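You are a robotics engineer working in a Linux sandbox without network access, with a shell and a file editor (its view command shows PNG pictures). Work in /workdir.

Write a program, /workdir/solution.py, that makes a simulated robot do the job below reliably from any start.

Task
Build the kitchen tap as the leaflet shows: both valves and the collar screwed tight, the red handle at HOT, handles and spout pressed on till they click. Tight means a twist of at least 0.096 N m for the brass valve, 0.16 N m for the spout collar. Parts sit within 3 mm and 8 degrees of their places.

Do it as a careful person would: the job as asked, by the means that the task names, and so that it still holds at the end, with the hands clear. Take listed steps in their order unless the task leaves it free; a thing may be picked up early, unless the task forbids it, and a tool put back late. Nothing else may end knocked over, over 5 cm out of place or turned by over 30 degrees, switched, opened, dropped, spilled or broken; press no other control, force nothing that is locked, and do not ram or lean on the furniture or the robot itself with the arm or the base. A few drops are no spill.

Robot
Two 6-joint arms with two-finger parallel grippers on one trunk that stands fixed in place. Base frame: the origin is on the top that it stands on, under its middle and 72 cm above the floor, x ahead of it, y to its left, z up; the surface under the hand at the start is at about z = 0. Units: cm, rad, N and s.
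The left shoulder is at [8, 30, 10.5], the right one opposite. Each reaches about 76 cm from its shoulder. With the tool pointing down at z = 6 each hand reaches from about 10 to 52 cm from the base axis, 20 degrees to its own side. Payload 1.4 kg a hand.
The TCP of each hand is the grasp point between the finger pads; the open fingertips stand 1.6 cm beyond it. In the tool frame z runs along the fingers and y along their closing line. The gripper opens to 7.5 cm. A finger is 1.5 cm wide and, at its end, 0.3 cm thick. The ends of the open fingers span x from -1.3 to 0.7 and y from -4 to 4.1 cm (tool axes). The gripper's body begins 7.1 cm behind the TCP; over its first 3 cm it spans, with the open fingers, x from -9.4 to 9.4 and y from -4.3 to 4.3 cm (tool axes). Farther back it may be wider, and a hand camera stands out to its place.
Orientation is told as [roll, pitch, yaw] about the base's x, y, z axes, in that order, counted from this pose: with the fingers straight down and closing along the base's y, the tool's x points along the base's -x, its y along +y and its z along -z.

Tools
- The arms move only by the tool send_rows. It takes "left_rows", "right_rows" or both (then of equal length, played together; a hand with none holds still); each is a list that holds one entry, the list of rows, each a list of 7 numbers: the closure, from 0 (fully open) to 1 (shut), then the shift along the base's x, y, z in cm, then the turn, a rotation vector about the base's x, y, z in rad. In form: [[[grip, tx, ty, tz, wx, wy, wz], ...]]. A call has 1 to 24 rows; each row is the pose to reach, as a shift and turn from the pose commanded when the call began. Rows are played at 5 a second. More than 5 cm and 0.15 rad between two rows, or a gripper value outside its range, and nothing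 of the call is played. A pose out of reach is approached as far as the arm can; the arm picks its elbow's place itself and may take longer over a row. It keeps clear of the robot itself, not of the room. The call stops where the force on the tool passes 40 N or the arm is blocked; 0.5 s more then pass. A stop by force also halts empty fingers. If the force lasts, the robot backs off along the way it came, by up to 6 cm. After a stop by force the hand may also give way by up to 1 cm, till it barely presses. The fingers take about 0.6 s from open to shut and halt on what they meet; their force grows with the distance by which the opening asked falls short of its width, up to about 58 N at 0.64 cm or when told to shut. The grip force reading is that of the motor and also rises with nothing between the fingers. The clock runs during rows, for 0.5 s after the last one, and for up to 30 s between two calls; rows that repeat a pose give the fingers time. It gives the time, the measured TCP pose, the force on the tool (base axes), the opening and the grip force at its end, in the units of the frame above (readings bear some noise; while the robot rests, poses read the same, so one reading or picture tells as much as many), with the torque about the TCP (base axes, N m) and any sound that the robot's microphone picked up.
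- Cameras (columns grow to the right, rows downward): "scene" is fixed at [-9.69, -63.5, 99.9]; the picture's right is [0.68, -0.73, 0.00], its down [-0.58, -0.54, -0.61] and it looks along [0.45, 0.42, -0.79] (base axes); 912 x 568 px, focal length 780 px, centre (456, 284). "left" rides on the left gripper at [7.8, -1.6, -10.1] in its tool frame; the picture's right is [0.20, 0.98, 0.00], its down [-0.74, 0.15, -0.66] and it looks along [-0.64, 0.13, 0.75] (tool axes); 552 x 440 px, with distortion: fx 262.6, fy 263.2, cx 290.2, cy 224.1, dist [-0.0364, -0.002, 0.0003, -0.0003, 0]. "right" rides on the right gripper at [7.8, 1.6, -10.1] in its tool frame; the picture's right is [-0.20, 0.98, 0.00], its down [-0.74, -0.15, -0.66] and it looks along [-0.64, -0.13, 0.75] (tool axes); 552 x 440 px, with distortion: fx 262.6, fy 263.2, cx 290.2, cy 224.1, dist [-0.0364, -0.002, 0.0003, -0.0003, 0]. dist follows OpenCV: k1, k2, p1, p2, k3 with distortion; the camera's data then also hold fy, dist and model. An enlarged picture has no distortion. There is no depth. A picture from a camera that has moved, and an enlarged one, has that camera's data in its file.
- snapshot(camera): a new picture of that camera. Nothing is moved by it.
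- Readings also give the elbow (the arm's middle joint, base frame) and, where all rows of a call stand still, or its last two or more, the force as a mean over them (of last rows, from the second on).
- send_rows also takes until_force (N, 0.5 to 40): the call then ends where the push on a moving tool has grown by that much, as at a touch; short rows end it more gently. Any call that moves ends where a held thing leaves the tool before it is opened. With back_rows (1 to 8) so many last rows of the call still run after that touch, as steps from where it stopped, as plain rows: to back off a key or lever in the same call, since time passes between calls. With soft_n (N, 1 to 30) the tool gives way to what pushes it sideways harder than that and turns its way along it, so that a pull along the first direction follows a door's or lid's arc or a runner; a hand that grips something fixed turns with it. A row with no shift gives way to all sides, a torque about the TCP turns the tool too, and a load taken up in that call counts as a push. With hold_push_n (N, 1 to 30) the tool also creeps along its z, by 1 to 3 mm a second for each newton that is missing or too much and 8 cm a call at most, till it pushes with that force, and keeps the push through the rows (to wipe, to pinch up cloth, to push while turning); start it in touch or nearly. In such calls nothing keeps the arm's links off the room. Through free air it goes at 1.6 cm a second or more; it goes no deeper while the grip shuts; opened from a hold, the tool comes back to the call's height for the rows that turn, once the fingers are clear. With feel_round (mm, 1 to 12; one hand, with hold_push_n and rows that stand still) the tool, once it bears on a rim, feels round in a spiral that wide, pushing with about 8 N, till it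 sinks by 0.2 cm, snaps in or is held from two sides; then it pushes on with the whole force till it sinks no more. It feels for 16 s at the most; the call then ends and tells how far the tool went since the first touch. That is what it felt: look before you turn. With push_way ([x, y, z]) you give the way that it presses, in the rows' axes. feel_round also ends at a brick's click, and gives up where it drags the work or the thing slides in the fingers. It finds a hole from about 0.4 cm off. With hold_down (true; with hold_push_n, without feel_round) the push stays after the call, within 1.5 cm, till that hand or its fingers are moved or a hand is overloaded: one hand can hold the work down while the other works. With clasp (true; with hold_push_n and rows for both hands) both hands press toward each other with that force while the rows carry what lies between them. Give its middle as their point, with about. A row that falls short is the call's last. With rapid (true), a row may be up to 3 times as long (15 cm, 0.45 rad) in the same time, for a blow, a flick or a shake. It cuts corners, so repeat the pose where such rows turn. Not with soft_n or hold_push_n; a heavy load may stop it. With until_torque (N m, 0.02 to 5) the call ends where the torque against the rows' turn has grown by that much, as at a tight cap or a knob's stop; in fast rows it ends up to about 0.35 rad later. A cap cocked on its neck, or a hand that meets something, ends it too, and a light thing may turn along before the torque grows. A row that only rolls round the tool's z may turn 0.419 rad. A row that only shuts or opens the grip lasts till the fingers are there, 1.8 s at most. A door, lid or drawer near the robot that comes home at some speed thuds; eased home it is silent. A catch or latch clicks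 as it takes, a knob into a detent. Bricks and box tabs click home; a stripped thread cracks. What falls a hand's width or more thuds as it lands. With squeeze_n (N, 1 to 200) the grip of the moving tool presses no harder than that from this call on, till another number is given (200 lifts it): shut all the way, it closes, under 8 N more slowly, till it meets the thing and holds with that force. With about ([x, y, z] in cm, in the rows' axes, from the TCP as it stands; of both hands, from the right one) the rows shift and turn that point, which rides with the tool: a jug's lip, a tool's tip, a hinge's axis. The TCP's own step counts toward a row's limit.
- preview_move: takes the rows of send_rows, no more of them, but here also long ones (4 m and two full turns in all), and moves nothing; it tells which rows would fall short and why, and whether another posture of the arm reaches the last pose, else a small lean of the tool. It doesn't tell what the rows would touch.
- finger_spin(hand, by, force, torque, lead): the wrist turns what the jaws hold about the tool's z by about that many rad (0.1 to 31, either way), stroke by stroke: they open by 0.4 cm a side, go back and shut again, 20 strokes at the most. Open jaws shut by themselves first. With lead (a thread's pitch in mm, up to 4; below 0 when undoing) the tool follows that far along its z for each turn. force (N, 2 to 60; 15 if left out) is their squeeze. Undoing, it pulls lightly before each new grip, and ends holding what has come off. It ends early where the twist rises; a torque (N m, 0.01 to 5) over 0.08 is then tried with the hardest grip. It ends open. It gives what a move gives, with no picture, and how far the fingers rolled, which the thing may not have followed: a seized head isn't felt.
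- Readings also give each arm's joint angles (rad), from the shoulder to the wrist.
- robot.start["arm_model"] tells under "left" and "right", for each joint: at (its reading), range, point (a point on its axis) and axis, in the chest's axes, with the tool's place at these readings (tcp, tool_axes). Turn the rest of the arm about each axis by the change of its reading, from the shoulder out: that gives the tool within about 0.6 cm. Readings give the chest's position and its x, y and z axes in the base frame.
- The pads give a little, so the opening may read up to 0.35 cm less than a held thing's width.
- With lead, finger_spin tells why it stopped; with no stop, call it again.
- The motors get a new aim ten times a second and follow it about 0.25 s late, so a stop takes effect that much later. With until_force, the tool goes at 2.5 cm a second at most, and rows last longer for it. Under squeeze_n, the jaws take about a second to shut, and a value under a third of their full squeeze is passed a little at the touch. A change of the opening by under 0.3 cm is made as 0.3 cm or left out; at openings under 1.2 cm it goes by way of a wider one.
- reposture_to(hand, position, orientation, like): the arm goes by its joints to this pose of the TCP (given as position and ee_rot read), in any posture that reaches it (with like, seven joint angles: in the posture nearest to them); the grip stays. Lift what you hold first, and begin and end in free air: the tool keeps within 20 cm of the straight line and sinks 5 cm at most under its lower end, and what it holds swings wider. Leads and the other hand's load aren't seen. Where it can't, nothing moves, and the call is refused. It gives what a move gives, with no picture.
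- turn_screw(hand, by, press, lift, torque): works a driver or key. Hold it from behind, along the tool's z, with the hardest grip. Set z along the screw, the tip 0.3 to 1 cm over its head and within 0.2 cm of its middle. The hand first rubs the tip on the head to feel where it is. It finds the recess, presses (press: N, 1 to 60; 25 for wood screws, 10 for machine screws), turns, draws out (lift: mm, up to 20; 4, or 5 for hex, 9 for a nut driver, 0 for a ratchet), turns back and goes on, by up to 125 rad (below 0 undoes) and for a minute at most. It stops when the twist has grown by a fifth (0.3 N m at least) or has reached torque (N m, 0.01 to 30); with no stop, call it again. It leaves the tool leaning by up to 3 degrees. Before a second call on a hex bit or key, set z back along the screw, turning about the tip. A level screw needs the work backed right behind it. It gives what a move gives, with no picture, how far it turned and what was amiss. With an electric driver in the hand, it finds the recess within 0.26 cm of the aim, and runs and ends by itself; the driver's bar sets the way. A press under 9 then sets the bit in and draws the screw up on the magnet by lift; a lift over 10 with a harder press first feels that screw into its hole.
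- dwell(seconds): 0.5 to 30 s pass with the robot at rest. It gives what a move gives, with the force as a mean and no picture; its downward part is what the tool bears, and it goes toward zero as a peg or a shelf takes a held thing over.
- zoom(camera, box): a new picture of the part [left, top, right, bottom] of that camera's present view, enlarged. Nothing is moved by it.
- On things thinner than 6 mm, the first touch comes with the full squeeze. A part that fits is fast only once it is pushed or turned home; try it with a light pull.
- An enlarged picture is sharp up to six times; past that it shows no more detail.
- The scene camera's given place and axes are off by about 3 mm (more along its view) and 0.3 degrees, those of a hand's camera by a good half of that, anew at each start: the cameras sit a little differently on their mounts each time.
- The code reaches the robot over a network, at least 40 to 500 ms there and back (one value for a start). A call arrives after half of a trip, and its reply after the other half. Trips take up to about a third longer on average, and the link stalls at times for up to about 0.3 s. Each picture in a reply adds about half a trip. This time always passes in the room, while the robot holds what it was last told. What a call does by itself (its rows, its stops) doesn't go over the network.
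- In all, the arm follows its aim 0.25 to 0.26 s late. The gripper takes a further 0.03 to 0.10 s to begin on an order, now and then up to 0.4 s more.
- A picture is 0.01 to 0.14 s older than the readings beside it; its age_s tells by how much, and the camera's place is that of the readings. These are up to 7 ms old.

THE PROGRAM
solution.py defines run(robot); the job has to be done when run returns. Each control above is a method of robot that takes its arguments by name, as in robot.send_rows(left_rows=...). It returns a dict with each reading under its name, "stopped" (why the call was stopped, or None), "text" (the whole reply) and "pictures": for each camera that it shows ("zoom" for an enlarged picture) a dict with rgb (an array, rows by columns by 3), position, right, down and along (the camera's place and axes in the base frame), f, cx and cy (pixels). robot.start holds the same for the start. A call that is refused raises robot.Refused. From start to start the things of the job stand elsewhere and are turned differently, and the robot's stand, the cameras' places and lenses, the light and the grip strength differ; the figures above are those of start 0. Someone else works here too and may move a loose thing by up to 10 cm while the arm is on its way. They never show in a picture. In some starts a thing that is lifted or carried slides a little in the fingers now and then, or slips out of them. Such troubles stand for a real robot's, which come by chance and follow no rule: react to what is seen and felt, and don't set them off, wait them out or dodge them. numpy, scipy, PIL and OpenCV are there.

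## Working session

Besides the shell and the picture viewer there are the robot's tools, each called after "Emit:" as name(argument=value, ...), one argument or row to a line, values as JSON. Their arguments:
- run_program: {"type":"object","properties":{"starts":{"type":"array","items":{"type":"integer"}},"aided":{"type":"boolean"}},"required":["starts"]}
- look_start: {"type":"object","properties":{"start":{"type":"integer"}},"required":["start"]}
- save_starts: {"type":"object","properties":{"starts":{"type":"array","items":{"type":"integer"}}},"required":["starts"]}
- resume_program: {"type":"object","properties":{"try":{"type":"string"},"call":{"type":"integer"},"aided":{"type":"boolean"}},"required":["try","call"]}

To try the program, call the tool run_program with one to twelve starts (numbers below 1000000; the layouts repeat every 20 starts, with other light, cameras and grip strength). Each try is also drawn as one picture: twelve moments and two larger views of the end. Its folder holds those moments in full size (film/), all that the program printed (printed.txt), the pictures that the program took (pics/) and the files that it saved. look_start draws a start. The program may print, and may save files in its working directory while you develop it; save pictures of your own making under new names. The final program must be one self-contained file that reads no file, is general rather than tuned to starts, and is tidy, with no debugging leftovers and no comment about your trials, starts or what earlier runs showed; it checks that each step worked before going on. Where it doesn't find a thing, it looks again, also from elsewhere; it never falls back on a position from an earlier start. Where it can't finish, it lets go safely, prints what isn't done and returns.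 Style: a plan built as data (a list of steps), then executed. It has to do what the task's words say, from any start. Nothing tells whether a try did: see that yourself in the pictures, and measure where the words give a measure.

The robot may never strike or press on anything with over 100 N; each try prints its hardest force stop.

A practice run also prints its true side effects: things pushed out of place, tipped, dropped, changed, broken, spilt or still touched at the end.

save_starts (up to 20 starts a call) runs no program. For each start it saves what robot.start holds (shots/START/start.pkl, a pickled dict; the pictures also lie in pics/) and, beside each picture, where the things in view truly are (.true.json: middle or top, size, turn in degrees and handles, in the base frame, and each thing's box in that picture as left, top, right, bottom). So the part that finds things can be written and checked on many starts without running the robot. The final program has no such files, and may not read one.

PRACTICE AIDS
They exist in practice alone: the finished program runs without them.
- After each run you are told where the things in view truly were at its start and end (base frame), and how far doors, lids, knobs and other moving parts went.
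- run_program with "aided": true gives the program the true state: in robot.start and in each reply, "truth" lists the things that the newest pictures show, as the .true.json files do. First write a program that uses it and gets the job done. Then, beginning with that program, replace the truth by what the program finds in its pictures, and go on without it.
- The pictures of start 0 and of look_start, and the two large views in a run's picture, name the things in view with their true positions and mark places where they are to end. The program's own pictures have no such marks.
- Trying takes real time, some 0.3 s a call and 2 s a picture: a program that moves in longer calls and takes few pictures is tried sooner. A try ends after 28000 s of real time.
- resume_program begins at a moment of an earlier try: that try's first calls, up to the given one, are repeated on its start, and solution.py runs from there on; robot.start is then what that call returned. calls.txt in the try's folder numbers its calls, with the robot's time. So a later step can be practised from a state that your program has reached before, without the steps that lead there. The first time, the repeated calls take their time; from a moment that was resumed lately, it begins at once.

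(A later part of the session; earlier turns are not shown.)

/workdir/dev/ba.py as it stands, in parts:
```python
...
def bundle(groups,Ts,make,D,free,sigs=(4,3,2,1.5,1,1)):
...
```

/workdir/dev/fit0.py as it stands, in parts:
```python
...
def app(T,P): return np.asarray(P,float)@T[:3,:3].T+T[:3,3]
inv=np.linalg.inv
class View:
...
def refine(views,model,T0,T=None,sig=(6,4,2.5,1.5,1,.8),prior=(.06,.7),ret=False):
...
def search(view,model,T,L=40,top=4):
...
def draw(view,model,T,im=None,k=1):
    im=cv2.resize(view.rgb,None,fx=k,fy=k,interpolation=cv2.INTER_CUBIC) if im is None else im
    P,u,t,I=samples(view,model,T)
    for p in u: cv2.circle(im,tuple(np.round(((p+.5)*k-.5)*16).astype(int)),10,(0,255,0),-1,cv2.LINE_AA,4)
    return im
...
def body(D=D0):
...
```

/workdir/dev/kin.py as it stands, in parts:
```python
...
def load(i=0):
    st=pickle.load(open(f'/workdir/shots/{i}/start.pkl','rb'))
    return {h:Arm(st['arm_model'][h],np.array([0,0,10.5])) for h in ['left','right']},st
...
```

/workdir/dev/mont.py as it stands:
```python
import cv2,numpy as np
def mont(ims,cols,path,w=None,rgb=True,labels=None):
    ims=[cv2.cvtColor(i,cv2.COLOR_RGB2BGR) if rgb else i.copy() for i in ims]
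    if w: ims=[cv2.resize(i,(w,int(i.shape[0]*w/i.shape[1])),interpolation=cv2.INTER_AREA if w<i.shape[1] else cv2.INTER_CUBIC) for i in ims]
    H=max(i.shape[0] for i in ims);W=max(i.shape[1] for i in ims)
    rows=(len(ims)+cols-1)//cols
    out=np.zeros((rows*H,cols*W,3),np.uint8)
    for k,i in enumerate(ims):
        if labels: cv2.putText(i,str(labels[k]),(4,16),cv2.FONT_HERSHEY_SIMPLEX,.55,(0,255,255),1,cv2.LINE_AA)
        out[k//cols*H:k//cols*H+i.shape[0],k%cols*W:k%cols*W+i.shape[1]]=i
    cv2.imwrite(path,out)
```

View /workdir/tmp/a.png

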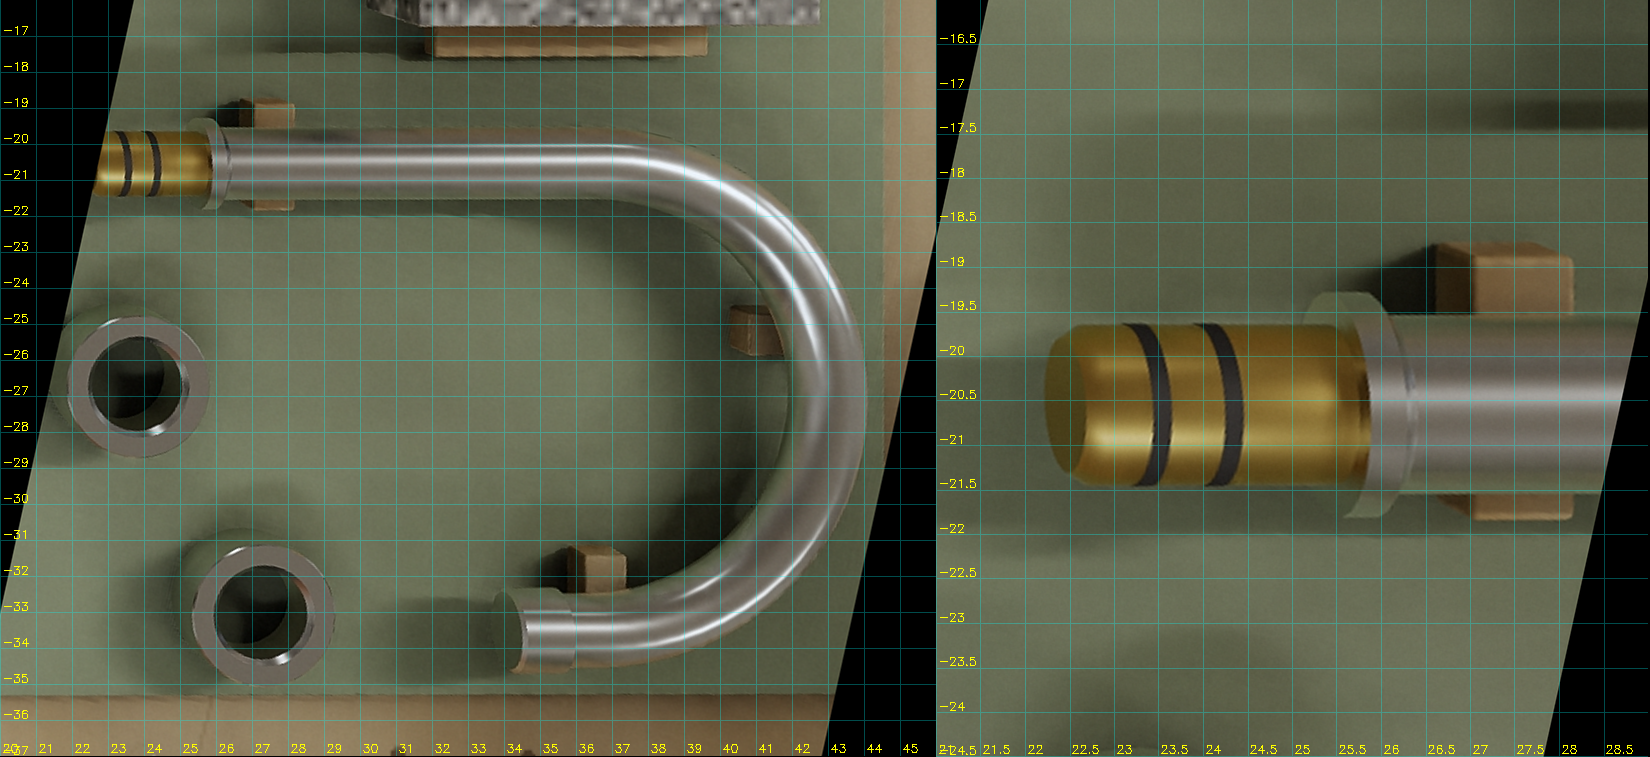

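```bash
cd /workdir; mkdir -p src; cat > src/10_geometry.py <<'EOF'
"""Builds the kitchen tap of the leaflet with two soft arms and their hand cameras.

The arms' readings are millimetres and degrees off, so every fine move is made against what the
hand camera sees: outline models of the tap body and of its parts are fitted to its pictures.
Lengths are in cm, angles in rad unless a name says otherwise. A pose is a 4 x 4 matrix.
"""
from dataclasses import dataclass, field

import cv2
import numpy as np
from numpy.linalg import inv, norm
from scipy.spatial.transform import Rotation


class Trouble(Exception):
    """Something did not go as it should."""


# ---------------------------------------------------------------- geometry

UP = np.array([0.0, 0.0, 1.0])
TOOL_DOWN = np.diag([-1.0, 1.0, -1.0])
DEG = np.pi / 180


def rot(vector):
    return cv2.Rodrigues(np.asarray(vector, float))[0]


def rotvec(matrix):
    return Rotation.from_matrix(matrix[:3, :3]).as_rotvec()


def frame(axes=np.eye(3), place=(0, 0, 0)):
    pose = np.eye(4)
    pose[:3, :3], pose[:3, 3] = axes, place
    return pose


def carry(pose, points):
    return np.asarray(points, float) @ pose[:3, :3].T + pose[:3, 3]


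def unit(v):
    v = np.asarray(v, float)
    return v / (norm(v, axis=-1, keepdims=True) + 1e-12)


def shifted(pose, shift):
    return frame(pose[:3, :3], pose[:3, 3] + shift)


def raised(pose, height):
    return shifted(pose, height * UP)


def turned(pose, vector, centre):
    turn = rot(vector)
    return frame(turn, centre - turn @ centre) @ pose


def upright(x, y, z, yaw=0.0):
    return frame(rot(yaw * UP), (x, y, z))


def yaw_of(pose):
    """The heading of a pose, taken from its y axis (for a hand: its closing line)."""
    return np.arctan2(-pose[0, 1], pose[1, 1])


def lean_of(pose):
    return np.arccos(np.clip(pose[2, 2], -1, 1))


def swing(a, b):
    """The shortest turn that takes direction a to direction b, as a rotation vector."""
    axis = np.cross(unit(a), unit(b))
    return unit(axis) * np.arctan2(norm(axis), unit(a) @ unit(b))


def wrap(angle, period=2 * np.pi):
    return (angle + period / 2) % period - period / 2


def between(a, b, share):
    turn = rot(share * rotvec(b @ a[:3, :3].T @ np.eye(3, 4).T if False else b[:3, :3] @ a[:3, :3].T))
    return frame(turn @ a[:3, :3], a[:3, 3] + share * (b[:3, 3] - a[:3, 3]))


def tool_axes(yaw, tilt):
    """Fingers down, then leaning forward by tilt, the whole turned to yaw."""
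    return rot(yaw * UP) @ rot([0, -tilt, 0]) @ TOOL_DOWN


def clean(axes):
    u, _, vt = np.linalg.svd(axes)
    return u @ vt


class Arm:
    """Kinematics of one arm."""

    def __init__(self, model, chest):
        used = [i for i, axis in enumerate(model["axis"]) if norm(axis) > 0.5]
        self.rest = np.array(model["at"])[used]
        self.limits = np.array(model["range"])[used]
        self.points = carry(chest, np.array(model["point"])[used])
        self.axes = unit(np.array(model["axis"])[used]) @ chest[:3, :3].T
        self.tool = chest @ frame(clean(np.array(model["tool_axes"]).T), model["tcp"])
        self.base = self.points[0, :2]

    def forward(self, joints):
        """The tool's pose and the Jacobian (shift above turn)."""
        link = np.eye(4)
        points, axes = [], []
        for point, axis, angle in zip(self.points, self.axes, joints - self.rest):
            points.append(carry(link, point))
            axes.append(link[:3, :3] @ axis)
            link = link @ turned(np.eye(4), axis * angle, point)
        pose = link @ self.tool
        return pose, np.hstack([np.cross(axes, pose[:3, 3] - points), axes]).T

    def inverse(self, pose):
        """Joint angles for a pose, limits aside, or None."""
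        joints = self.rest.copy()
        joints[0] += self.axes[0, 2] * self.bearing(pose[:3, 3])
        for _ in range(40):
            now, jacobian = self.forward(joints)
            error = np.r_[pose[:3, 3] - now[:3, 3], rotvec(pose[:3, :3] @ now[:3, :3].T)]
            if norm(error[:3]) < 1e-4 and norm(error[3:]) < 1e-5:
                return joints
            step = np.linalg.lstsq(jacobian, error, rcond=1e-6)[0]
            joints += step * min(1.0, 0.4 / np.abs(step).max())
        return None

    def margin(self, pose):
        """How far the joints stay from their ends at this pose; below zero it is out of reach."""
        joints = self.inverse(pose)
        if joints is None:
            return -1.0
        room = np.minimum(joints - self.limits[:, 0], self.limits[:, 1] - joints)
        room[2] = min(room[2], joints[2] - 0.45)  # keep the elbow from straightening
        return room.min()

    def bearing(self, point):
        return np.arctan2(point[1] - self.base[1], point[0] - self.base[0])
EOF
python3 - <<'EOF'
s=open('/workdir/src/10_geometry.py').read()
s=s.replace("rotvec(b @ a[:3, :3].T @ np.eye(3, 4).T if False else b[:3, :3] @ a[:3, :3].T)","rotvec(b[:3, :3] @ a[:3, :3].T)")
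open('/workdir/src/10_geometry.py','w').write(s)
EOF
cat > tmp/an8.py <<'EOF'
import sys;sys.path.insert(0,'dev')
from ba import *; from mont import *; import pickle
np.set_printoptions(precision=2,suppress=True,linewidth=200)
def fingers(D,w=7.5):
    g=type('d',(),D);E=[]
    for s in(1,-1):
        y=lambda t:s*(w/2+t)
        E+=[('line',(.7,y(g.t0),1.5),(g.x1,y(g.t1),-.9)),('line',(g.x1,y(g.t2),-1.3),(g.x2,y(g.t3),-3.5)),('line',(.5,y(g.i0),1.6),(-.4,y(g.i0),1.6)),('line',(g.xr,y(g.i0),1.4),(g.xf,y(g.i0),-.5)),('line',(g.x3,y(g.i0),1.5),(g.x4,y(g.i0),-1))]
    return dict(edges=E,solids=[],mid=np.zeros(3))
D=dict(t0=.3,t1=.72,t2=.85,t3=1.8,x1=.7,x2=.7,i0=0,xr=-.8,xf=-2.7,x3=.7,x4=.7)
G=[];Ts=[];T0s=[];info=[]
for i in range(20):
    s=pickle.load(open(f'shots/{i}/start.pkl','rb'))
    for h in('left','right'):
        p=dict(s['pictures'][h]);K=np.array([[p['f'],0,p['cx']-.5],[0,p['fy'],p['cy']-.5],[0,0,1]]);k=2
        K2=np.array([[p['f']*k,0,p['cx']*k-.5-300],[0,p['f']*k,p['cy']*k-.5-250],[0,0,1]])
        m=cv2.initUndistortRectifyMap(K,p['dist'],None,K2,(560,350),cv2.CV_32F);p['rgb']=cv2.remap(p['rgb'],*m,cv2.INTER_CUBIC);p['f']*=k;p['cx']=p['cx']*k-300;p['cy']=p['cy']*k-250
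        v=View(p);T0=frame(np.array(s['arm_model'][h]['tool_axes']).T,s[h+'_position']);M=fingers(D)
        T,sc=max((refine([v],M,T0,T,prior=(.003,.3)) for T in search(v,M,T0,L=14,top=2)),key=lambda x:x[1])
        G.append([v]);Ts.append(T);T0s.append(T0);info.append((h,sc))
D,Ts=bundle(G,Ts,fingers,D,[k for k in D if k not in('i0','x1','x2')],sigs=(4,3,2,1.5,1.5));print({k:round(float(v),3) for k,v in D.items()})
M=fingers(D);out=[]
for g,T0,T,inf in zip(G,T0s,Ts,info):
    T,sc=refine(g,M,T0,T,prior=(.003,.3));out.append(np.r_[app(inv(T0),g[0].T[:3,3]),app(inv(T),g[0].T[:3,3]),sc,np.degrees(Rot.from_matrix((inv(T0)@T)[:3,:3]).as_rotvec())])
out=np.array(out)
for k in(0,1):
    o=out[k::2];print('given',o[:,:3].mean(0),o[:,:3].std(0),'fit',o[:,3:6].mean(0),o[:,3:6].std(0),'diff sd',(o[:,:3]-o[:,3:6]).std(0),'score',o[:,6].min(),o[:,7:].mean(0),o[:,7:].std(0))
mont([draw(G[i][0],M,Ts[i],k=1.5)[60:,120:760] for i in(0,1)],2,'tmp/a.png')
EOF
python3 tmp/an8.py
```

```text
median res 0.17427607933794434
{'t0': 0.258, 't1': 0.617, 't2': 0.68, 't3': 1.51, 'x1': 0.7, 'x2': 0.7, 'i0': 0.0, 'xr': -0.66, 'xf': -2.337, 'x3': 0.627, 'x4': 0.69}
given [  7.78  -1.61 -10.11] [0.1  0.09 0.01] fit [  7.72  -1.61 -10.06] [0.15 0.13 0.18] diff sd [0.16 0.14 0.19] score 0.386600808798918 [-0.12 -0.33  0.07] [0.07 0.07 0.03]
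given [  7.75   1.6  -10.06] [0.09 0.08 0.01] fit [  7.74   1.59 -10.13] [0.09 0.1  0.2 ] diff sd [0.14 0.11 0.2 ] score 0.40774107632611595 [ 0.09 -0.33 -0.01] [0.08 0.08 0.05]
```

View /workdir/tmp/a.png

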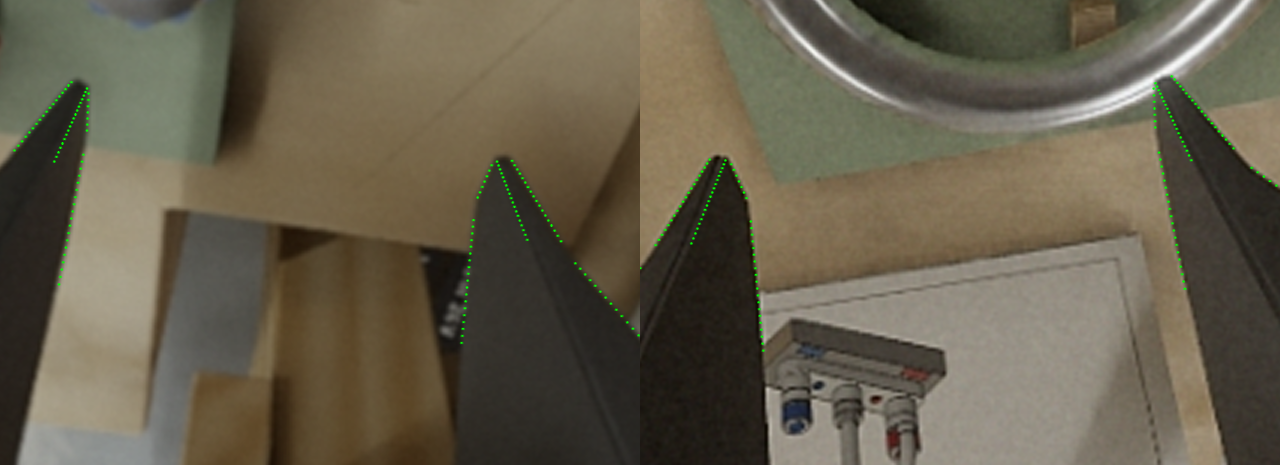

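```bash
cd /workdir; cat > src/20_shapes.py <<'EOF'


# ---------------------------------------------------------------- shapes of the kit
# Every shape stands on its origin with its axis along z. The tap body's origin lies on the bench
# under its middle socket, with y towards HOT and the labels on the -x side.

BOARD = 1.2  # top of the kit board
SLAB, DECK, BOSS, NIPPLE = 5.0, 7.0, 9.4, 10.8  # heights on the tap body
SOCKETS = {"HOT": 8.5, "COLD": -8.5, "middle": 0.0}  # along the body's y
HEX_FLATS = 1.7


@dataclass
class Shape:
    """Edges to fit to pictures, and upright tubes (x, y, r in, r out, z0, z1) that block sight."""
    edges: list
    solids: list
    middle: tuple


def circle(z, r, side="all", x=0.0, y=0.0):
    def points(eye, step):
        angles = np.arange(0, 2 * np.pi, min(step / r, 0.3))
        out = np.c_[np.cos(angles), np.sin(angles), 0 * angles]
        at = np.array([x, y, z]) + r * out
        near = ((eye - at) * out).sum(1) > 0
        keep = {"all": near | True, "near": near, "far": ~near}[side]
        return at[keep], np.cross(UP, out)[keep]
    return points


def line(a, b, hidden_from=None):
    a, b = np.array(a, float), np.array(b, float)

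    def points(eye, step):
        n = max(2, int(norm(b - a) / step))
        if hidden_from is not None and (eye - a) @ hidden_from > 0:
            n = 0
        shares = (np.arange(n) + 0.5) / max(n, 1)
        return a + shares[:, None] * (b - a), np.tile(unit(b - a), (n, 1))
    return points


def tube(path, r):
    """The two outlines of a round tube along a path."""
    path = np.array(path, float)
    run = np.r_[0, np.cumsum(norm(np.diff(path, axis=0), axis=1))]

    def along(s):
        return np.stack([np.interp(s, run, path[:, k]) for k in range(3)], 1)

    def points(eye, step):
        n = max(2, int(run[-1] / step))
        s = (np.arange(n) + 0.5) / n * run[-1]
        at, way = along(s), unit(along(s + 0.3) - along(s - 0.3))
        sight = eye - at
        sight -= way * (sight * way).sum(1, keepdims=True)
        keep = norm(sight, axis=1) > 1.5 * r
        at, way, sight = at[keep], way[keep], sight[keep]
        front = (r / norm(sight, axis=1))[:, None]
        side = np.sqrt(1 - front ** 2) * np.cross(way, unit(sight))
        at = at + r * front * unit(sight)
        return np.vstack([at + r * side, at - r * side]), np.vstack([way, way])
    return points


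def wall(r, z0, z1, y=0.0):
    return tube([(0, y, z0), (0, y, z1)], r)


def tap_shape():
    edges = [line((5, -12.5, SLAB), (5, 12.5, SLAB), hidden_from=(1, 0, 0)),
             circle(NIPPLE, 1.39, "far"), circle(NIPPLE, 1.35), circle(NIPPLE - 0.1, 1.25),
             circle(BOSS, 1.875), wall(1.9, DECK + 0.1, BOSS - 0.1)]
    solids = [(0, 0, 1.2, 1.87, DECK, BOSS), (0, 0, 1.35, 1.5, BOSS, NIPPLE - 0.06)]
    solids += [(0, y, 0, 2.7, SLAB, DECK - 0.05) for y in np.linspace(-8.5, 8.5, 13)]
    for s in (1, -1):
        y = s * SOCKETS["HOT"]
        label = [(-5.03, y - 2, SLAB), (-3.53, y - 2, SLAB), (-3.53, y + 2, SLAB), (-5.03, y + 2, SLAB)]
        edges += [line(a, b) for a, b in zip(label, label[1:] + label[:1])]
        edges += [circle(BOSS, 1.965, y=y), circle(BOSS, 1.12, y=y), circle(BOSS - 0.12, 1.0, y=y),
                  wall(2.0, DECK + 0.1, BOSS - 0.1, y=y),
                  circle(DECK, 0.745, "near", y=s * 4.7), circle(DECK + 0.065, 0.745, "far", y=s * 4.7),
                  line((-6, s * 12.5, SLAB), (5, s * 12.5, SLAB), hidden_from=(0, s, 0))]
        solids.append((0, y, 1.12, 1.97, DECK, BOSS))
    return Shape(edges, solids, (0, 0, 8))


def valve_shape():
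    edges = [circle(2.22, 1.2), circle(2.02, 1.2, "near"), wall(0.395, 3.7, 5.4),
             circle(5.4, 0.395), circle(3.6, 0.395, "near")]
    corners = [(0.98 * np.cos(a), 0.98 * np.sin(a)) for a in np.arange(7) * np.pi / 3]
    for a, b in zip(corners, corners[1:]):
        edges += [line((*a, 3.6), (*b, 3.6)), line((*a, 2.22), (*b, 2.22)), line((*a, 2.22), (*a, 3.6))]
    solids = [(0, 0, 0, 0.9, 0, 2.02), (0, 0, 0, 1.2, 2.02, 2.22), (0, 0, 0, HEX_FLATS / 2, 2.22, 3.6),
              (0, 0, 0, 0.395, 3.6, 5.4)]
    return Shape(edges, solids, (0, 0, 3.2))


def ring_shape(r, height, face_out, face_in, bore):
    edges = [circle(height, face_out), circle(0.02, r, "near"), wall(r, 0.1, height - 0.1)]
    if bore:
        edges += [circle(height, face_in), circle(height - face_in + bore, bore)]
    return Shape(edges, [(0, 0, face_in, face_out - 0.02, 0, height)], (0, 0, height * 0.7))


def limiter_shape():
    shape = ring_shape(1.1, 1.2, 1.0, 0, 0)
    shape.edges.append(circle(1.1, 1.1, "near"))
    return shape


def handle_shape():
    edges = [circle(3.0, 1.8), circle(3.05, 1.09, "far"), circle(3.0, 1.1, "near"),
             circle(2.7, 1.95, "near"), wall(2.03, 0.5, 2.4)]
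    return Shape(edges, [(0, 0, 0, 1.75, 0, 3.0), (0, 0, 0, 1.92, 0, 2.65)], (0, 0, 2.2))


SPOUT_BEND = [(6.5 * np.cos(a) - 6.5, 0, 14.0 + 6.5 * np.sin(a)) for a in np.linspace(0, np.pi, 37)]
SPOUT_PATH = [(0, 0, 3.5)] + SPOUT_BEND + [(-13, 0, 13.0)]


def spout_shape():
    edges = [tube(SPOUT_PATH, 1.0), wall(0.89, 0.2, 2.9), circle(0, 0.77), circle(3.0, 1.2, "near"),
             circle(3.4, 1.2, "near"), tube([(-13, 0, 12.9), (-13, 0, 11.8)], 1.1)]
    edges += [circle(z, 0.9, "near") for z in (0.75, 0.95, 1.55, 1.75)]
    solids = [(0, 0, 0, 0.77, 0, 0.15), (0, 0, 0, 0.89, 0.15, 3.0), (0, 0, 0, 1.2, 3.0, 3.4), (0, 0, 0, 0.98, 3.4, 14)]
    return Shape(edges, solids, (0, 0, 5))


def finger_shape(width):
    """The outline of the open fingers in the tool's frame, as the hand camera sees it."""
    edges = []
    for s in (1, -1):
        y = s * width / 2
        edges += [line((0.7, y + s * 0.26, 1.5), (0.7, y + s * 0.62, -0.9)),
                  line((0.7, y + s * 0.68, -1.3), (0.7, y + s * 1.51, -3.5)),
                  line((0.5, y, 1.6), (-0.4, y, 1.6)), line((-0.66, y, 1.4), (-2.34, y, -0.5))]
    return Shape(edges, [], (0, 0, 0))


TAP = tap_shape()
SHAPES = {"valve": valve_shape(), "shroud": ring_shape(2.0, 1.8, 1.955, 1.41, 1.26),
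          "red handle": handle_shape(), "blue handle": handle_shape(), "limiter": limiter_shape(),
          "bush": ring_shape(1.15, 2.8, 1.115, 0.985, 0.945),
          "collar": ring_shape(1.9, 2.2, 1.867, 1.105, 0.955), "spout": spout_shape()}
EOF
cat > src/30_vision.py <<'EOF'


# ---------------------------------------------------------------- fitting shapes to pictures

def behind_solids(points, eye, solids, slack=0.02):
    """Which points a shape's tubes hide from the eye (all in the shape's frame)."""
    hidden = np.zeros(len(points), bool)
    ray = eye - points
    rise = np.where(np.abs(ray[:, 2]) < 1e-6, 1e-6, ray[:, 2])
    flat = ray[:, :2]
    for x, y, inner, outer, z0, z1 in solids:
        a, b = (z0 + slack - points[:, 2]) / rise, (z1 - slack - points[:, 2]) / rise
        first, last = np.clip(np.minimum(a, b), 0, 1), np.clip(np.maximum(a, b), 0, 1)
        start = points[:, :2] - (x, y)
        nearest = np.clip(-(start * flat).sum(1) / ((flat * flat).sum(1) + 1e-9), first, last)
        far0, far1, near = (norm(start + t[:, None] * flat, axis=1) for t in (first, last, nearest))
        hidden |= (last > first) & (near < outer - slack) & (np.maximum(far0, far1) > inner + slack)
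    return hidden


def behind_gripper(points, eye, width):
    """Which points the gripper hides from the eye (all in the tool's frame)."""
    blocks = [[(0, 0, 1, -4.6), (1, 0, 0, 1.6), (0, 1, 0, 8), (0, -1, 0, 8)]]  # a x + b y + c z <= d
    for s in (1, -1):
        blocks.append([(0, -s, 0, 0.06 - width / 2), (1, 0, 0, 0.8), (0, 0, 1, 1.72), (-1, 0, 1.0, 2.35),
                       (0, s, 0.3, width / 2 + 0.9)])
    hidden = np.zeros(len(points), bool)
    for block in np.array(blocks[0], float), np.array(blocks[1], float), np.array(blocks[2], float):
        room = block[:, 3] - points @ block[:, :3].T
        rate = (eye - points) @ block[:, :3].T
        rate[np.abs(rate) < 1e-9] = 1e-9
        first = np.where(rate < 0, room / rate, 0).max(1).clip(0)
        last = np.where(rate > 0, room / rate, 1).min(1).clip(max=1)
        hidden |= last > first
    return hidden


class View:
    """A picture without distortion, with the poses of its camera and of the hand that bore it."""

    def __init__(self, picture, camera, tool=None, width=None):
        self.rgb = picture["rgb"]
        self.image = cv2.GaussianBlur(self.rgb.astype(np.float32), (0, 0), 0.8)
        self.focal = picture["f"]
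        self.centre = np.array([picture["cx"], picture["cy"]]) - 0.5
        self.camera, self.tool, self.width = camera, tool, width
        self.maps = None

    @property
    def eye(self):
        return self.camera[:3, 3]

    def correct(self, change):
        self.camera, self.tool = change @ self.camera, change @ self.tool

    def pixels(self, points):
        seen = (points - self.eye) @ self.camera[:3, :3]
        return self.centre + self.focal * seen[..., :2] / np.maximum(seen[..., 2:], 0.01)

    def inside(self, pixels):
        return ((pixels > 3) & (pixels < np.array(self.rgb.shape[1::-1]) - 4)).all(-1)

    def shows(self, points, others=()):
        """Which points lie in the picture and are hidden neither by the gripper nor by other things."""
        free = self.inside(self.pixels(points))
        if self.width is not None:
            back = inv(self.tool)
            free &= ~behind_gripper(carry(back, points), carry(back, self.eye), self.width)
        for shape, pose in others:
            back = inv(pose)
            free &= ~behind_solids(carry(back, points), carry(back, self.eye), shape.solids, -0.03)
        return free

    def outline(self, shape, pose, others=(), spacing=5):
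        """The shape's visible edge points (its own frame), their pixels and the normals there."""
        eye = carry(inv(pose), self.eye)
        step = spacing * norm(eye - shape.middle) / self.focal
        points, ways = (np.vstack(part) for part in zip(*(edge(eye, step) for edge in shape.edges)))
        keep = ~behind_solids(points, eye, shape.solids) & self.shows(carry(pose, points), others)
        points, ways = points[keep], ways[keep]
        pixels = self.pixels(carry(pose, points))
        along = unit(self.pixels(carry(pose, points + 0.01 * ways)) - pixels)
        return points, pixels, along[:, ::-1] * (-1, 1)

    def edges_across(self, pixels, normals, reach):
        """Offsets and strengths of the picture's edges on short lines across the outline."""
        offsets = np.arange(-reach - 2, reach + 3.0)
        lines = pixels[:, None] + offsets[None, :, None] * normals[:, None]
        profile = 0
        for aside in (-2, 0, 2):
            grid = (lines + aside * (normals[:, ::-1] * (1, -1))[:, None]).astype(np.float32)
            profile = profile + cv2.remap(self.image, grid, None, cv2.INTER_LINEAR,
                                          borderMode=cv2.BORDER_REPLICATE) / 3
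        slope = norm(profile[:, 2:] - profile[:, :-2], axis=2) / 2
        before, here, after = slope[:, :-2], slope[:, 1:-1], slope[:, 2:]
        peak = (here > before) & (here >= after)
        nudge = 0.5 * (before - after) / np.minimum(before - 2 * here + after, -1e-6)
        return offsets[2:-2] + np.where(peak, nudge, 0), np.where(peak, here ** 2 / (here ** 2 + 25), 0)

    def edge_maps(self):
        """Eight maps that tell where the picture has an edge with a given normal."""
        if self.maps is None:
            gx, gy = cv2.Sobel(self.image, -1, 1, 0) / 8, cv2.Sobel(self.image, -1, 0, 1) / 8
            xx, xy, yy = (gx * gx).sum(2), (gx * gy).sum(2), (gy * gy).sum(2)
            self.maps = []
            for angle in np.arange(8) * np.pi / 8:
                c, s = np.cos(angle), np.sin(angle)
                across = c * c * xx + 2 * c * s * xy + s * s * yy
                strength = np.maximum(across - 3 * (xx + yy - across), 0).astype(np.float32)
                self.maps.append(cv2.GaussianBlur(strength / (strength + 25), (0, 0), self.focal / 330 + 0.3))
            self.maps = np.array(self.maps)
        return self.maps


def direction_bins(normals):
    return np.round(np.arctan2(normals[:, 1], normals[:, 0]) / (np.pi / 8)).astype(int) % 8


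def slide(view, shape, pose, others, reach, count):
    """The likeliest poses that sliding the outline across the picture by up to reach gives."""
    points, pixels, normals = view.outline(shape, pose, others)
    if len(points) < 12:
        return []
    depth = (carry(pose, points.mean(0)) - view.eye) @ view.camera[:3, 2]
    span = int(min(reach * view.focal / depth, 120)) + 1
    maps = np.pad(view.edge_maps(), ((0, 0), (span, span), (span, span)))
    votes = np.zeros((2 * span + 1, 2 * span + 1), np.float32)
    for (x, y), k in zip(np.round(pixels).astype(int), direction_bins(normals)):
        votes += maps[k, y:y + 2 * span + 1, x:x + 2 * span + 1]
    peaks = np.argwhere(votes == cv2.dilate(votes, np.ones((7, 7))))
    peaks = peaks[np.argsort(-votes[tuple(peaks.T)])][:count]
    return [shifted(pose, view.camera[:3, :2] @ (peak[::-1] - span) * depth / view.focal) for peak in peaks]


def refine(views, shape, pose, prior, others=(), widths=(5, 3.5, 2.5, 1.8, 1.3, 1.0, 0.8)):
    """Draws the outline onto the pictures' edges. Gives the pose and the share of it that has an edge."""
    guess, pivot, turn_spread, shift_spread = prior
    stiffness = np.diag(np.r_[np.ones(3) * turn_spread, np.ones(3) * shift_spread] ** -2.0)
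    support = np.zeros(1)
    for width in widths:
        lines = []
        for view in views:
            points, pixels, normals = view.outline(shape, pose, others)
            if len(points):
                lines.append((view, points, pixels, normals, *view.edges_across(pixels, normals, int(3 * width) + 3)))
        if sum(len(item[1]) for item in lines) < 12:
            return pose, 0.0
        for _ in range(5):
            change = pose @ inv(guess)
            centre = carry(change, pivot)
            matrix = stiffness.copy()
            pull = -stiffness @ np.r_[rotvec(change), centre - pivot]
            support = []
            for view, points, pixels, normals, offsets, strengths in lines:
                world = carry(pose, points)
                seen = (world - view.eye) @ view.camera[:3, :3]
                miss = offsets - ((view.pixels(world) - pixels) * normals).sum(1, keepdims=True)
                weights = strengths * np.exp(-0.5 * (miss / width) ** 2)
                total = weights.sum(1)
                miss = (weights * miss).sum(1) / (total + 1e-9)
                trust = total / (total + 0.15) / (2 * width) ** 2
                slope = np.c_[normals, -(normals * seen[:, :2]).sum(1) / seen[:, 2]] * view.focal / seen[:, 2:]
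                slope = slope @ view.camera[:3, :3].T
                rows = np.c_[np.cross(world - centre, slope), slope]
                matrix += rows.T @ (rows * trust[:, None])
                pull += rows.T @ (trust * miss)
                support.append(np.minimum(total, 1))
            step = np.linalg.solve(matrix, pull)
            pose = shifted(turned(pose, step[:3], centre), step[3:])
    return pose, float(np.concatenate(support).mean())


def fit(views, shape, guess, turn_spread, shift_spread, pivot=None, others=(), starts=None):
    """The pose near a guess at which a shape best fits the pictures, and its score (0 to 1)."""
    pivot = carry(guess, shape.middle) if pivot is None else pivot
    prior = guess, pivot, turn_spread, shift_spread
    tries = []
    for start in starts or [guess]:
        tries += [start] + slide(views[0], shape, start, others, 2.5 * np.max(shift_spread), 2)
    return max((refine(views, shape, start, prior, others) for start in tries), key=lambda found: found[1])
EOF
cat > src/40_hand.py <<'EOF'


# ---------------------------------------------------------------- one hand

OPEN = 7.5  # widest opening
TIP = 1.6  # the fingertips stand this far beyond the TCP
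WIDE, MEDIUM, CLOSE = (0, 0, 552, 440), (120, 10, 460, 282), (190, 100, 390, 260)  # parts of the picture
FRICTION_BAND = np.array([0.004, 0.011, 0.011, 0.007, 0.004, 0.006])  # how far a joint trails its aim


class Hand:
    """Moves one arm by poses in the true frame; its camera keeps the readings' error known."""

    def __init__(self, robot, side):
        self.robot, self.side = robot, side
        start = robot.start
        self.arm = Arm(start["arm_model"][side], frame(clean(np.array(start["chest axes"]).T), start["chest position"]))
        self.note(start)
        self.read = frame(self.arm.tool[:3, :3], self.read[:3, 3])
        self.aim = self.read.copy()  # the pose last commanded
        self.mount = inv(self.read) @ self.camera_pose(start["pictures"][side])
        self.mount_error = np.zeros(3)
        self.twist, self.shift = np.eye(3), np.zeros(3)  # from read to true
        self.lead = np.array([-FRICTION_BAND, FRICTION_BAND])  # aim minus reading: going back, going forth
        self.closure, self.squeeze = 0.0, 200
        self.hold = None  # pose of the held part in the tool's frame

    # -- readings

    def note(self, reply):
        self.reply = reply
        angles = reply[self.side + "_ee_rot"]
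        self.read = frame(Rotation.from_euler("xyz", angles).as_matrix() @ TOOL_DOWN, reply[self.side + "_position"])
        self.force = np.array(reply[self.side + "_wrist_force"], float)
        self.torque = np.array(reply[self.side + "_torque"], float)
        self.width = reply[self.side + "_grip_width"]

    @property
    def pose(self):
        return frame(self.twist @ self.read[:3, :3], self.read[:3, 3] + self.shift)

    def as_read(self, pose):
        return frame(self.twist.T @ pose[:3, :3], pose[:3, 3] - self.shift)

    def correct(self, change, views=()):
        """Takes in that the hand is truly at change @ pose."""
        true = change @ self.pose
        self.twist, self.shift = clean(true[:3, :3] @ self.read[:3, :3].T), true[:3, 3] - self.read[:3, 3]
        for view in views:
            view.correct(change)

    def margin(self, pose):
        return self.arm.margin(self.as_read(pose))

    # -- pictures

    @staticmethod
    def camera_pose(picture):
        return frame(clean(np.array([picture["right"], picture["down"], picture["along"]]).T), picture["position"])

    def look(self, box=MEDIUM):
        picture = self.robot.zoom(camera=self.side, box=list(box))["pictures"]["zoom"]
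        self.read = self.camera_pose(picture) @ inv(self.mount)
        return View(picture, self.pose @ shifted(self.mount, self.mount_error), self.pose, self.width)

    def find_fingers(self):
        """Measures where the camera really sits, from the outline of the open fingers."""
        view = self.look((170, 120, 410, 312))
        view.width = None
        pose, score = fit([view], finger_shape(self.width), view.tool, 0.004, 0.25, pivot=view.eye)
        if score > 0.45:
            self.mount_error -= carry(inv(view.tool) @ pose, TIP * UP) - TIP * UP
        return score > 0.45

    # -- moves

    def send(self, aims, closures=None, **options):
        """Plays commanded poses as rows. Gives the reason if the robot stopped them."""
        closures = [self.closure] * len(aims) if closures is None else closures
        for first in range(0, len(aims), 24):
            batch = list(zip(aims, closures))[first:first + 24]
            rows = [[float(v) for v in (closure, *(aim[:3, 3] - self.aim[:3, 3]), *rotvec(aim[:3, :3] @ self.aim[:3, :3].T))]
                    for aim, closure in batch]
            self.note(self.robot.send_rows(**{self.side + "_rows": [rows]}, squeeze_n=self.squeeze, **options))
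            self.aim, self.closure = batch[-1]
            if self.reply["stopped"]:
                self.aim = self.read.copy()
                return self.reply["stopped"]
        return None

    def joints(self, pose):
        joints = self.arm.inverse(pose)
        if joints is None:
            raise Trouble(f"a pose is out of the {self.side} arm's reach")
        return joints

    def aims_along(self, goals, pace, turn_pace=0.12):
        """Commanded poses along straight lines through the goals, each joint led by its friction."""
        last = self.read
        joints = self.joints(last)
        lead = np.clip(self.joints(self.aim) - joints, self.lead[0], self.lead[1])
        aims, ways = [], np.zeros(6)
        for goal in map(self.as_read, goals):
            turn = norm(rotvec(goal[:3, :3] @ last[:3, :3].T))
            count = int(np.ceil(max(norm(goal[:3, 3] - last[:3, 3]) / pace, turn / turn_pace, 1e-6)))
            for share in np.arange(1, count + 1) / count:
                step = self.joints(between(last, goal, share)) - joints
                joints = joints + step
                ways = np.where(np.abs(step) > 1e-4, np.sign(step), 0)
                lead = np.where(ways > 0, self.lead[1], np.where(ways < 0, self.lead[0], lead))
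                aims.append(self.arm.forward(joints + lead)[0])
            last = goal
        return self.spaced(aims), ways

    def spaced(self, aims):
        """Adds rows where two commanded poses lie too far apart."""
        rows, last = [], self.aim
        for aim in aims:
            count = int(max(norm(aim[:3, 3] - last[:3, 3]) / 4.5, norm(rotvec(aim[:3, :3] @ last[:3, :3].T)) / 0.145)) + 1
            rows += [between(last, aim, share) for share in np.arange(1, count + 1) / count]
            last = aim
        return rows

    def learn(self, ways, rate):
        trail = self.joints(self.aim) - self.joints(self.read)
        for k, way in enumerate((-1, 1)):
            moved = (ways == way) & (np.abs(trail) < 0.05)
            self.lead[k, moved] += rate * (trail - self.lead[k])[moved]
        self.lead[1] = np.maximum(self.lead[1], self.lead[0])

    def glide(self, *goals, pace=2.5, width=None):
        """Goes through free air along straight lines."""
        aims, ways = self.aims_along(goals, pace)
        aims.append(aims[-1])
        closure = self.closure if width is None else 1 - width / OPEN
        stop = self.send(aims, [closure] * len(aims))
        if stop:
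            raise Trouble(f"the {self.side} arm was stopped: {stop}")
        self.learn(ways, 0.5)

    def settle(self, goal, point=np.zeros(3), aside=0.035, high=0.1):
        """Creeps in free air till the point (tool frame) is where the goal puts it."""
        goal = self.as_read(goal)
        wanted = self.joints(goal)
        for attempt in range(9):
            miss = carry(goal, point) - carry(self.read, point)
            askew = norm(rotvec(goal[:3, :3] @ self.read[:3, :3].T))
            if norm(miss[:2]) < aside and abs(miss[2]) < high and askew < 0.9 * DEG:
                return True
            now = self.joints(self.read)
            gap = wanted - now
            if abs(miss[2]) < high and askew < 0.8 * DEG:  # the wrist makes finer steps than shoulder and elbow
                pose, jacobian = self.arm.forward(now)
                rates = jacobian[:3] + np.cross(jacobian[3:].T, pose[:3, :3] @ point).T
                gap = np.zeros(6)
                gap[3:5] = np.linalg.lstsq(rates[:2, 3:5], miss[:2], rcond=0.05)[0]
            ways = np.where(np.abs(gap) > 0.0007, np.sign(gap), 0)
            aim = np.where(ways == 0, self.joints(self.aim), now + gap + np.where(ways > 0, self.lead[1], self.lead[0]))
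            if self.send(self.spaced([self.arm.forward(aim)[0]] * 2)):
                raise Trouble(f"the {self.side} arm was stopped: {self.reply['stopped']}")
            self.learn(ways, 1.0)
            stuck = np.abs(self.joints(self.read) - now) < 0.0004
            self.lead[0] -= 0.15 * FRICTION_BAND * (stuck & (ways < 0))
            self.lead[1] += 0.15 * FRICTION_BAND * (stuck & (ways > 0))
        return False

    def grip(self, squeeze):
        self.squeeze = squeeze
        self.send([self.aim] * 7, [1.0] * 7)

    def spread(self, width):
        self.send([self.aim] * 3, [1 - width / OPEN] * 3)
EOF
cat > dev/hooks.py <<'EOF'


# ================= development hooks (not part of the final program)
import pickle, time
np.set_printoptions(precision=2, suppress=True, linewidth=200)
DBG = dict(fits=[], calls=0, log=[], robot=None, last=None, verbose=False)
def shape_name(s):
    return 'tap' if s is TAP else next((k for k, v in SHAPES.items() if v is s), 'other')
class Spy:
    def __init__(s, robot): s._r = robot; s.start = robot.start; s.Refused = robot.Refused
    def __getattr__(s, name):
        f = getattr(s._r, name)
        def call(**kw):
            r = f(**kw); DBG['calls'] += 1; DBG['last'] = r
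            for p in r.get('pictures', {}).values(): p['call'] = DBG['calls']
            DBG['log'].append((DBG['calls'], name, kw, {k: v for k, v in r.items() if k not in ('pictures',)}))
            if name != 'zoom':
                extra = [l for l in r['text'].split('\n') if not l.startswith(('time_s', 'left_', 'right_', 'chest', 'left joints', 'right joints'))]
                if extra or r.get('stopped'): print(f"   [{DBG['calls']}] {name}:", r.get('stopped'), extra)
            return r
        return call
_vinit = View.__init__
def _vi(self, picture, *a, **k):
    _vinit(self, picture, *a, **k); self.call = picture.get('call')
View.__init__ = _vi
_fit = fit
def fit(views, shape, guess, turn_spread, shift_spread, pivot=None, others=(), starts=None):
    pose, score = _fit(views, shape, guess, turn_spread, shift_spread, pivot, others, starts)
    DBG['fits'].append(dict(views=[dict(call=v.call, f=v.focal, c=v.centre, camera=v.camera, tool=v.tool, width=v.width) for v in views],
        shape=shape_name(shape), guess=guess, turn=turn_spread, shift=shift_spread, pivot=pivot, others=[(shape_name(s), p) for s, p in others], starts=starts, pose=pose, score=score))
    if DBG['verbose']:
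        m = shape.middle
        print(f"   fit#{len(DBG['fits'])-1} [{views[0].call}] {shape_name(shape)} {score:.2f} d={carry(pose,m)-carry(guess,m)} rot={rotvec(pose@inv(guess))/DEG}")
    return pose, score
def dump():
    pickle.dump(dict(fits=DBG['fits'], log=DBG['log']), open('dbg.pkl', 'wb'))
def truth(name):
    return [(t['centre'], t.get('yaw'), t.get('tilt')) for t in DBG['last'].get('truth', {}).get('things', []) if name in t['name']] if isinstance(DBG['last'].get('truth'), dict) else [(t['centre'], t.get('yaw'), t.get('tilt')) for t in DBG['last'].get('truth', []) if name in t['name']]
EOF
cat > dev/show.py <<'EOF'
import sys,glob,pickle,json,os
sys.path.insert(0,'/workdir/dev')
from mont import mont
for f in sorted(glob.glob('/workdir/src/*.py')): exec(open(f).read())
np.set_printoptions(precision=2,suppress=True,linewidth=200)
def rundir(k): return sorted(glob.glob(f'/workdir/runs/{k}*'))[-1] if k!='last' else sorted(glob.glob('/workdir/runs/*/dbg.pkl'))[-1][:-8]
def shp(n): return TAP if n=='tap' else SHAPES.get(n)
def loadrun(k):
    d=rundir(k);return d,pickle.load(open(d+'/dbg.pkl','rb'))
def offset(d,D):
    if 'off' not in D:
        z=[c for c,n,_,_ in D['log'] if n=='zoom'];fs=sorted(glob.glob(d+'/pics/*_zoom.png'),key=lambda s:int(os.path.basename(s).split('_')[0]))
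        D['off']=dict(zip(z,fs[-len(z):]))
    return D['off']
def rgbof(d,D,c): return cv2.cvtColor(cv2.imread(offset(d,D)[c]),cv2.COLOR_BGR2RGB)
def viewof(d,D,v):
    w=View(dict(rgb=rgbof(d,D,v['call']),f=v['f'],cx=v['c'][0]+.5,cy=v['c'][1]+.5),v['camera'],v['tool'],v['width']);w.call=v['call'];return w
def overlay(v,items,k=1.0,im=None):
    im=cv2.resize(v.rgb,None,fx=k,fy=k,interpolation=cv2.INTER_CUBIC) if im is None else im
    for (s,p,o),col in zip(items,[(0,255,0),(255,0,255),(0,255,255),(255,255,0)]*9):
        for u in v.outline(s,p,o)[1]: cv2.circle(im,tuple(np.round(((u+.5)*k-.5)*16).astype(int)),9,col,-1,cv2.LINE_AA,4)
    return im
def pic(d,D,c,k=1.0,ov=True):
    im=cv2.resize(rgbof(d,D,c),None,fx=k,fy=k,interpolation=cv2.INTER_CUBIC);n=0
    for f in D['fits']:
        for v in f['views']:
            if v['call']==c and shp(f['shape']) and ov:
                w=viewof(d,D,v)
                for u in w.outline(shp(f['shape']),f['pose'],[(shp(a),b) for a,b in f['others']])[1]: cv2.circle(im,tuple(np.round(((u+.5)*k-.5)*16).astype(int)),9,(0,255,0) if f['shape']=='tap' else (255,0,255),-1,cv2.LINE_AA,4)
    return im
if __name__=='__main__':
    d,D=loadrun(sys.argv[1]);a=[x for x in sys.argv[2:] if x[0].isdigit()];o=dict(x.split('=') for x in sys.argv[2:] if '=' in x)
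    cs=[int(x) for x in a] or sorted(offset(d,D))
    mont([pic(d,D,c,float(o.get('k',1)),o.get('ov','1')=='1') for c in cs],int(o.get('cols',3)),'/workdir/tmp/a.png',labels=cs)
EOF
cat > body.py <<'EOF'
TAPPOSE=upright(37,-4,0)
def fix(h,views,others=(),t=3*DEG,s=.5):
    pose,score=fit(views,TAP,TAPPOSE,t,s,pivot=h.pose[:3,3],others=others); h.correct(TAPPOSE@inv(pose),views); return score
def st(h,tag):
    print(f"[{DBG['calls']}] {tag} pose {h.pose[:3,3]} aim-read {h.aim[:3,3]-h.read[:3,3]} dq {1000*(h.joints(h.aim)-h.joints(h.read))//1} F {h.force} T {h.torque} w {h.width}")
def run(robot):
    robot=Spy(robot); DBG['verbose']=True
    try: go(robot)
    finally: dump()
def go(robot):
    L=Hand(robot,'left'); V=SHAPES['valve']
    print(L.find_fingers(),L.mount_error)
    R=tool_axes(-30*DEG,15*DEG)
    L.glide(frame(R,[42.8,13,10.5]),width=4.5)
    v=L.look(WIDE); fix(L,[v])
    v=L.look((200,70,400,230)); part,s=fit([v],V,upright(42.8,13,1.2),1.5*DEG,.5); print(part[:3,3],part[:3,2],yaw_of(part)/DEG)
    R=tool_axes(0*DEG,15*DEG)
    g=frame(R,part[:3,3]+[0,0,2.5]-R@[0,0,TIP]+[0,0,.15])
    L.glide(raised(g,4)); v=L.look(); fix(L,[v],t=1.5*DEG,s=.3)
    L.glide(g,pace=1); st(L,'down'); c=DBG['calls']; print(L.settle(g),DBG['calls']-c); st(L,'settled')
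    v=L.look(CLOSE); part,s=fit([v],V,part,1.5*DEG,.2); print(part[:3,3],part[:3,2])
    L.grip(25); st(L,'grip')
    v=L.look(CLOSE); part,s=fit([v],V,part,1.5*DEG,.2); L.hold=inv(L.pose)@part; print(part[:3,3],part[:3,2],truth('valve'))
    L.glide(raised(L.pose,2.2),pace=.5); L.glide(raised(L.pose,7.5)); st(L,'lift')
    v=L.look(CLOSE); part,s=fit([v],V,L.pose@L.hold,2*DEG,.2); L.hold=inv(L.pose)@part; print(part[:3,3],part[:3,2],truth('brass'))
    goal=upright(37,4.5,BOSS+.5,-10*DEG)
    L.glide(raised(goal,1)@inv(L.hold))
    for i in range(4):
        v=L.look(); fix(L,[v],[(V,L.pose@L.hold)],t=(2 if i==0 else 1)*DEG,s=.3)
        part=L.pose@L.hold; print('part',part[:3,3],part[:3,2],truth('brass'))
        c=DBG['calls']; ok=L.settle(goal@inv(L.hold),L.hold[:3,3]); print('settle',ok,DBG['calls']-c,(L.pose@L.hold)[:3,3],L.lead*1000)
    v=L.look(CLOSE); part,s=fit([v],V,L.pose@L.hold,2*DEG,.2)
    for i in range(1,11):
        aims,_=L.aims_along([raised(goal,-.3*i)@inv(L.hold)],.15); L.send(aims+aims[-1:]); st(L,f'lower {i} {(L.pose@L.hold)[:3,3]}')
        if L.force[2]>12: break
    v=L.look(); fix(L,[v],[(V,L.pose@L.hold)],t=1*DEG,s=.3);print((L.pose@L.hold)[:3,3],truth('brass'))
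    v=L.look(CLOSE); part,s=fit([v],V,L.pose@L.hold,2*DEG,.2)
EOF
cat > mk.sh <<'EOF'
cd /workdir; cat src/*.py dev/hooks.py body.py > solution.py; python3 -m py_compile solution.py && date
EOF
sh mk.sh
```

```text
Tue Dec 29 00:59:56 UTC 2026
```

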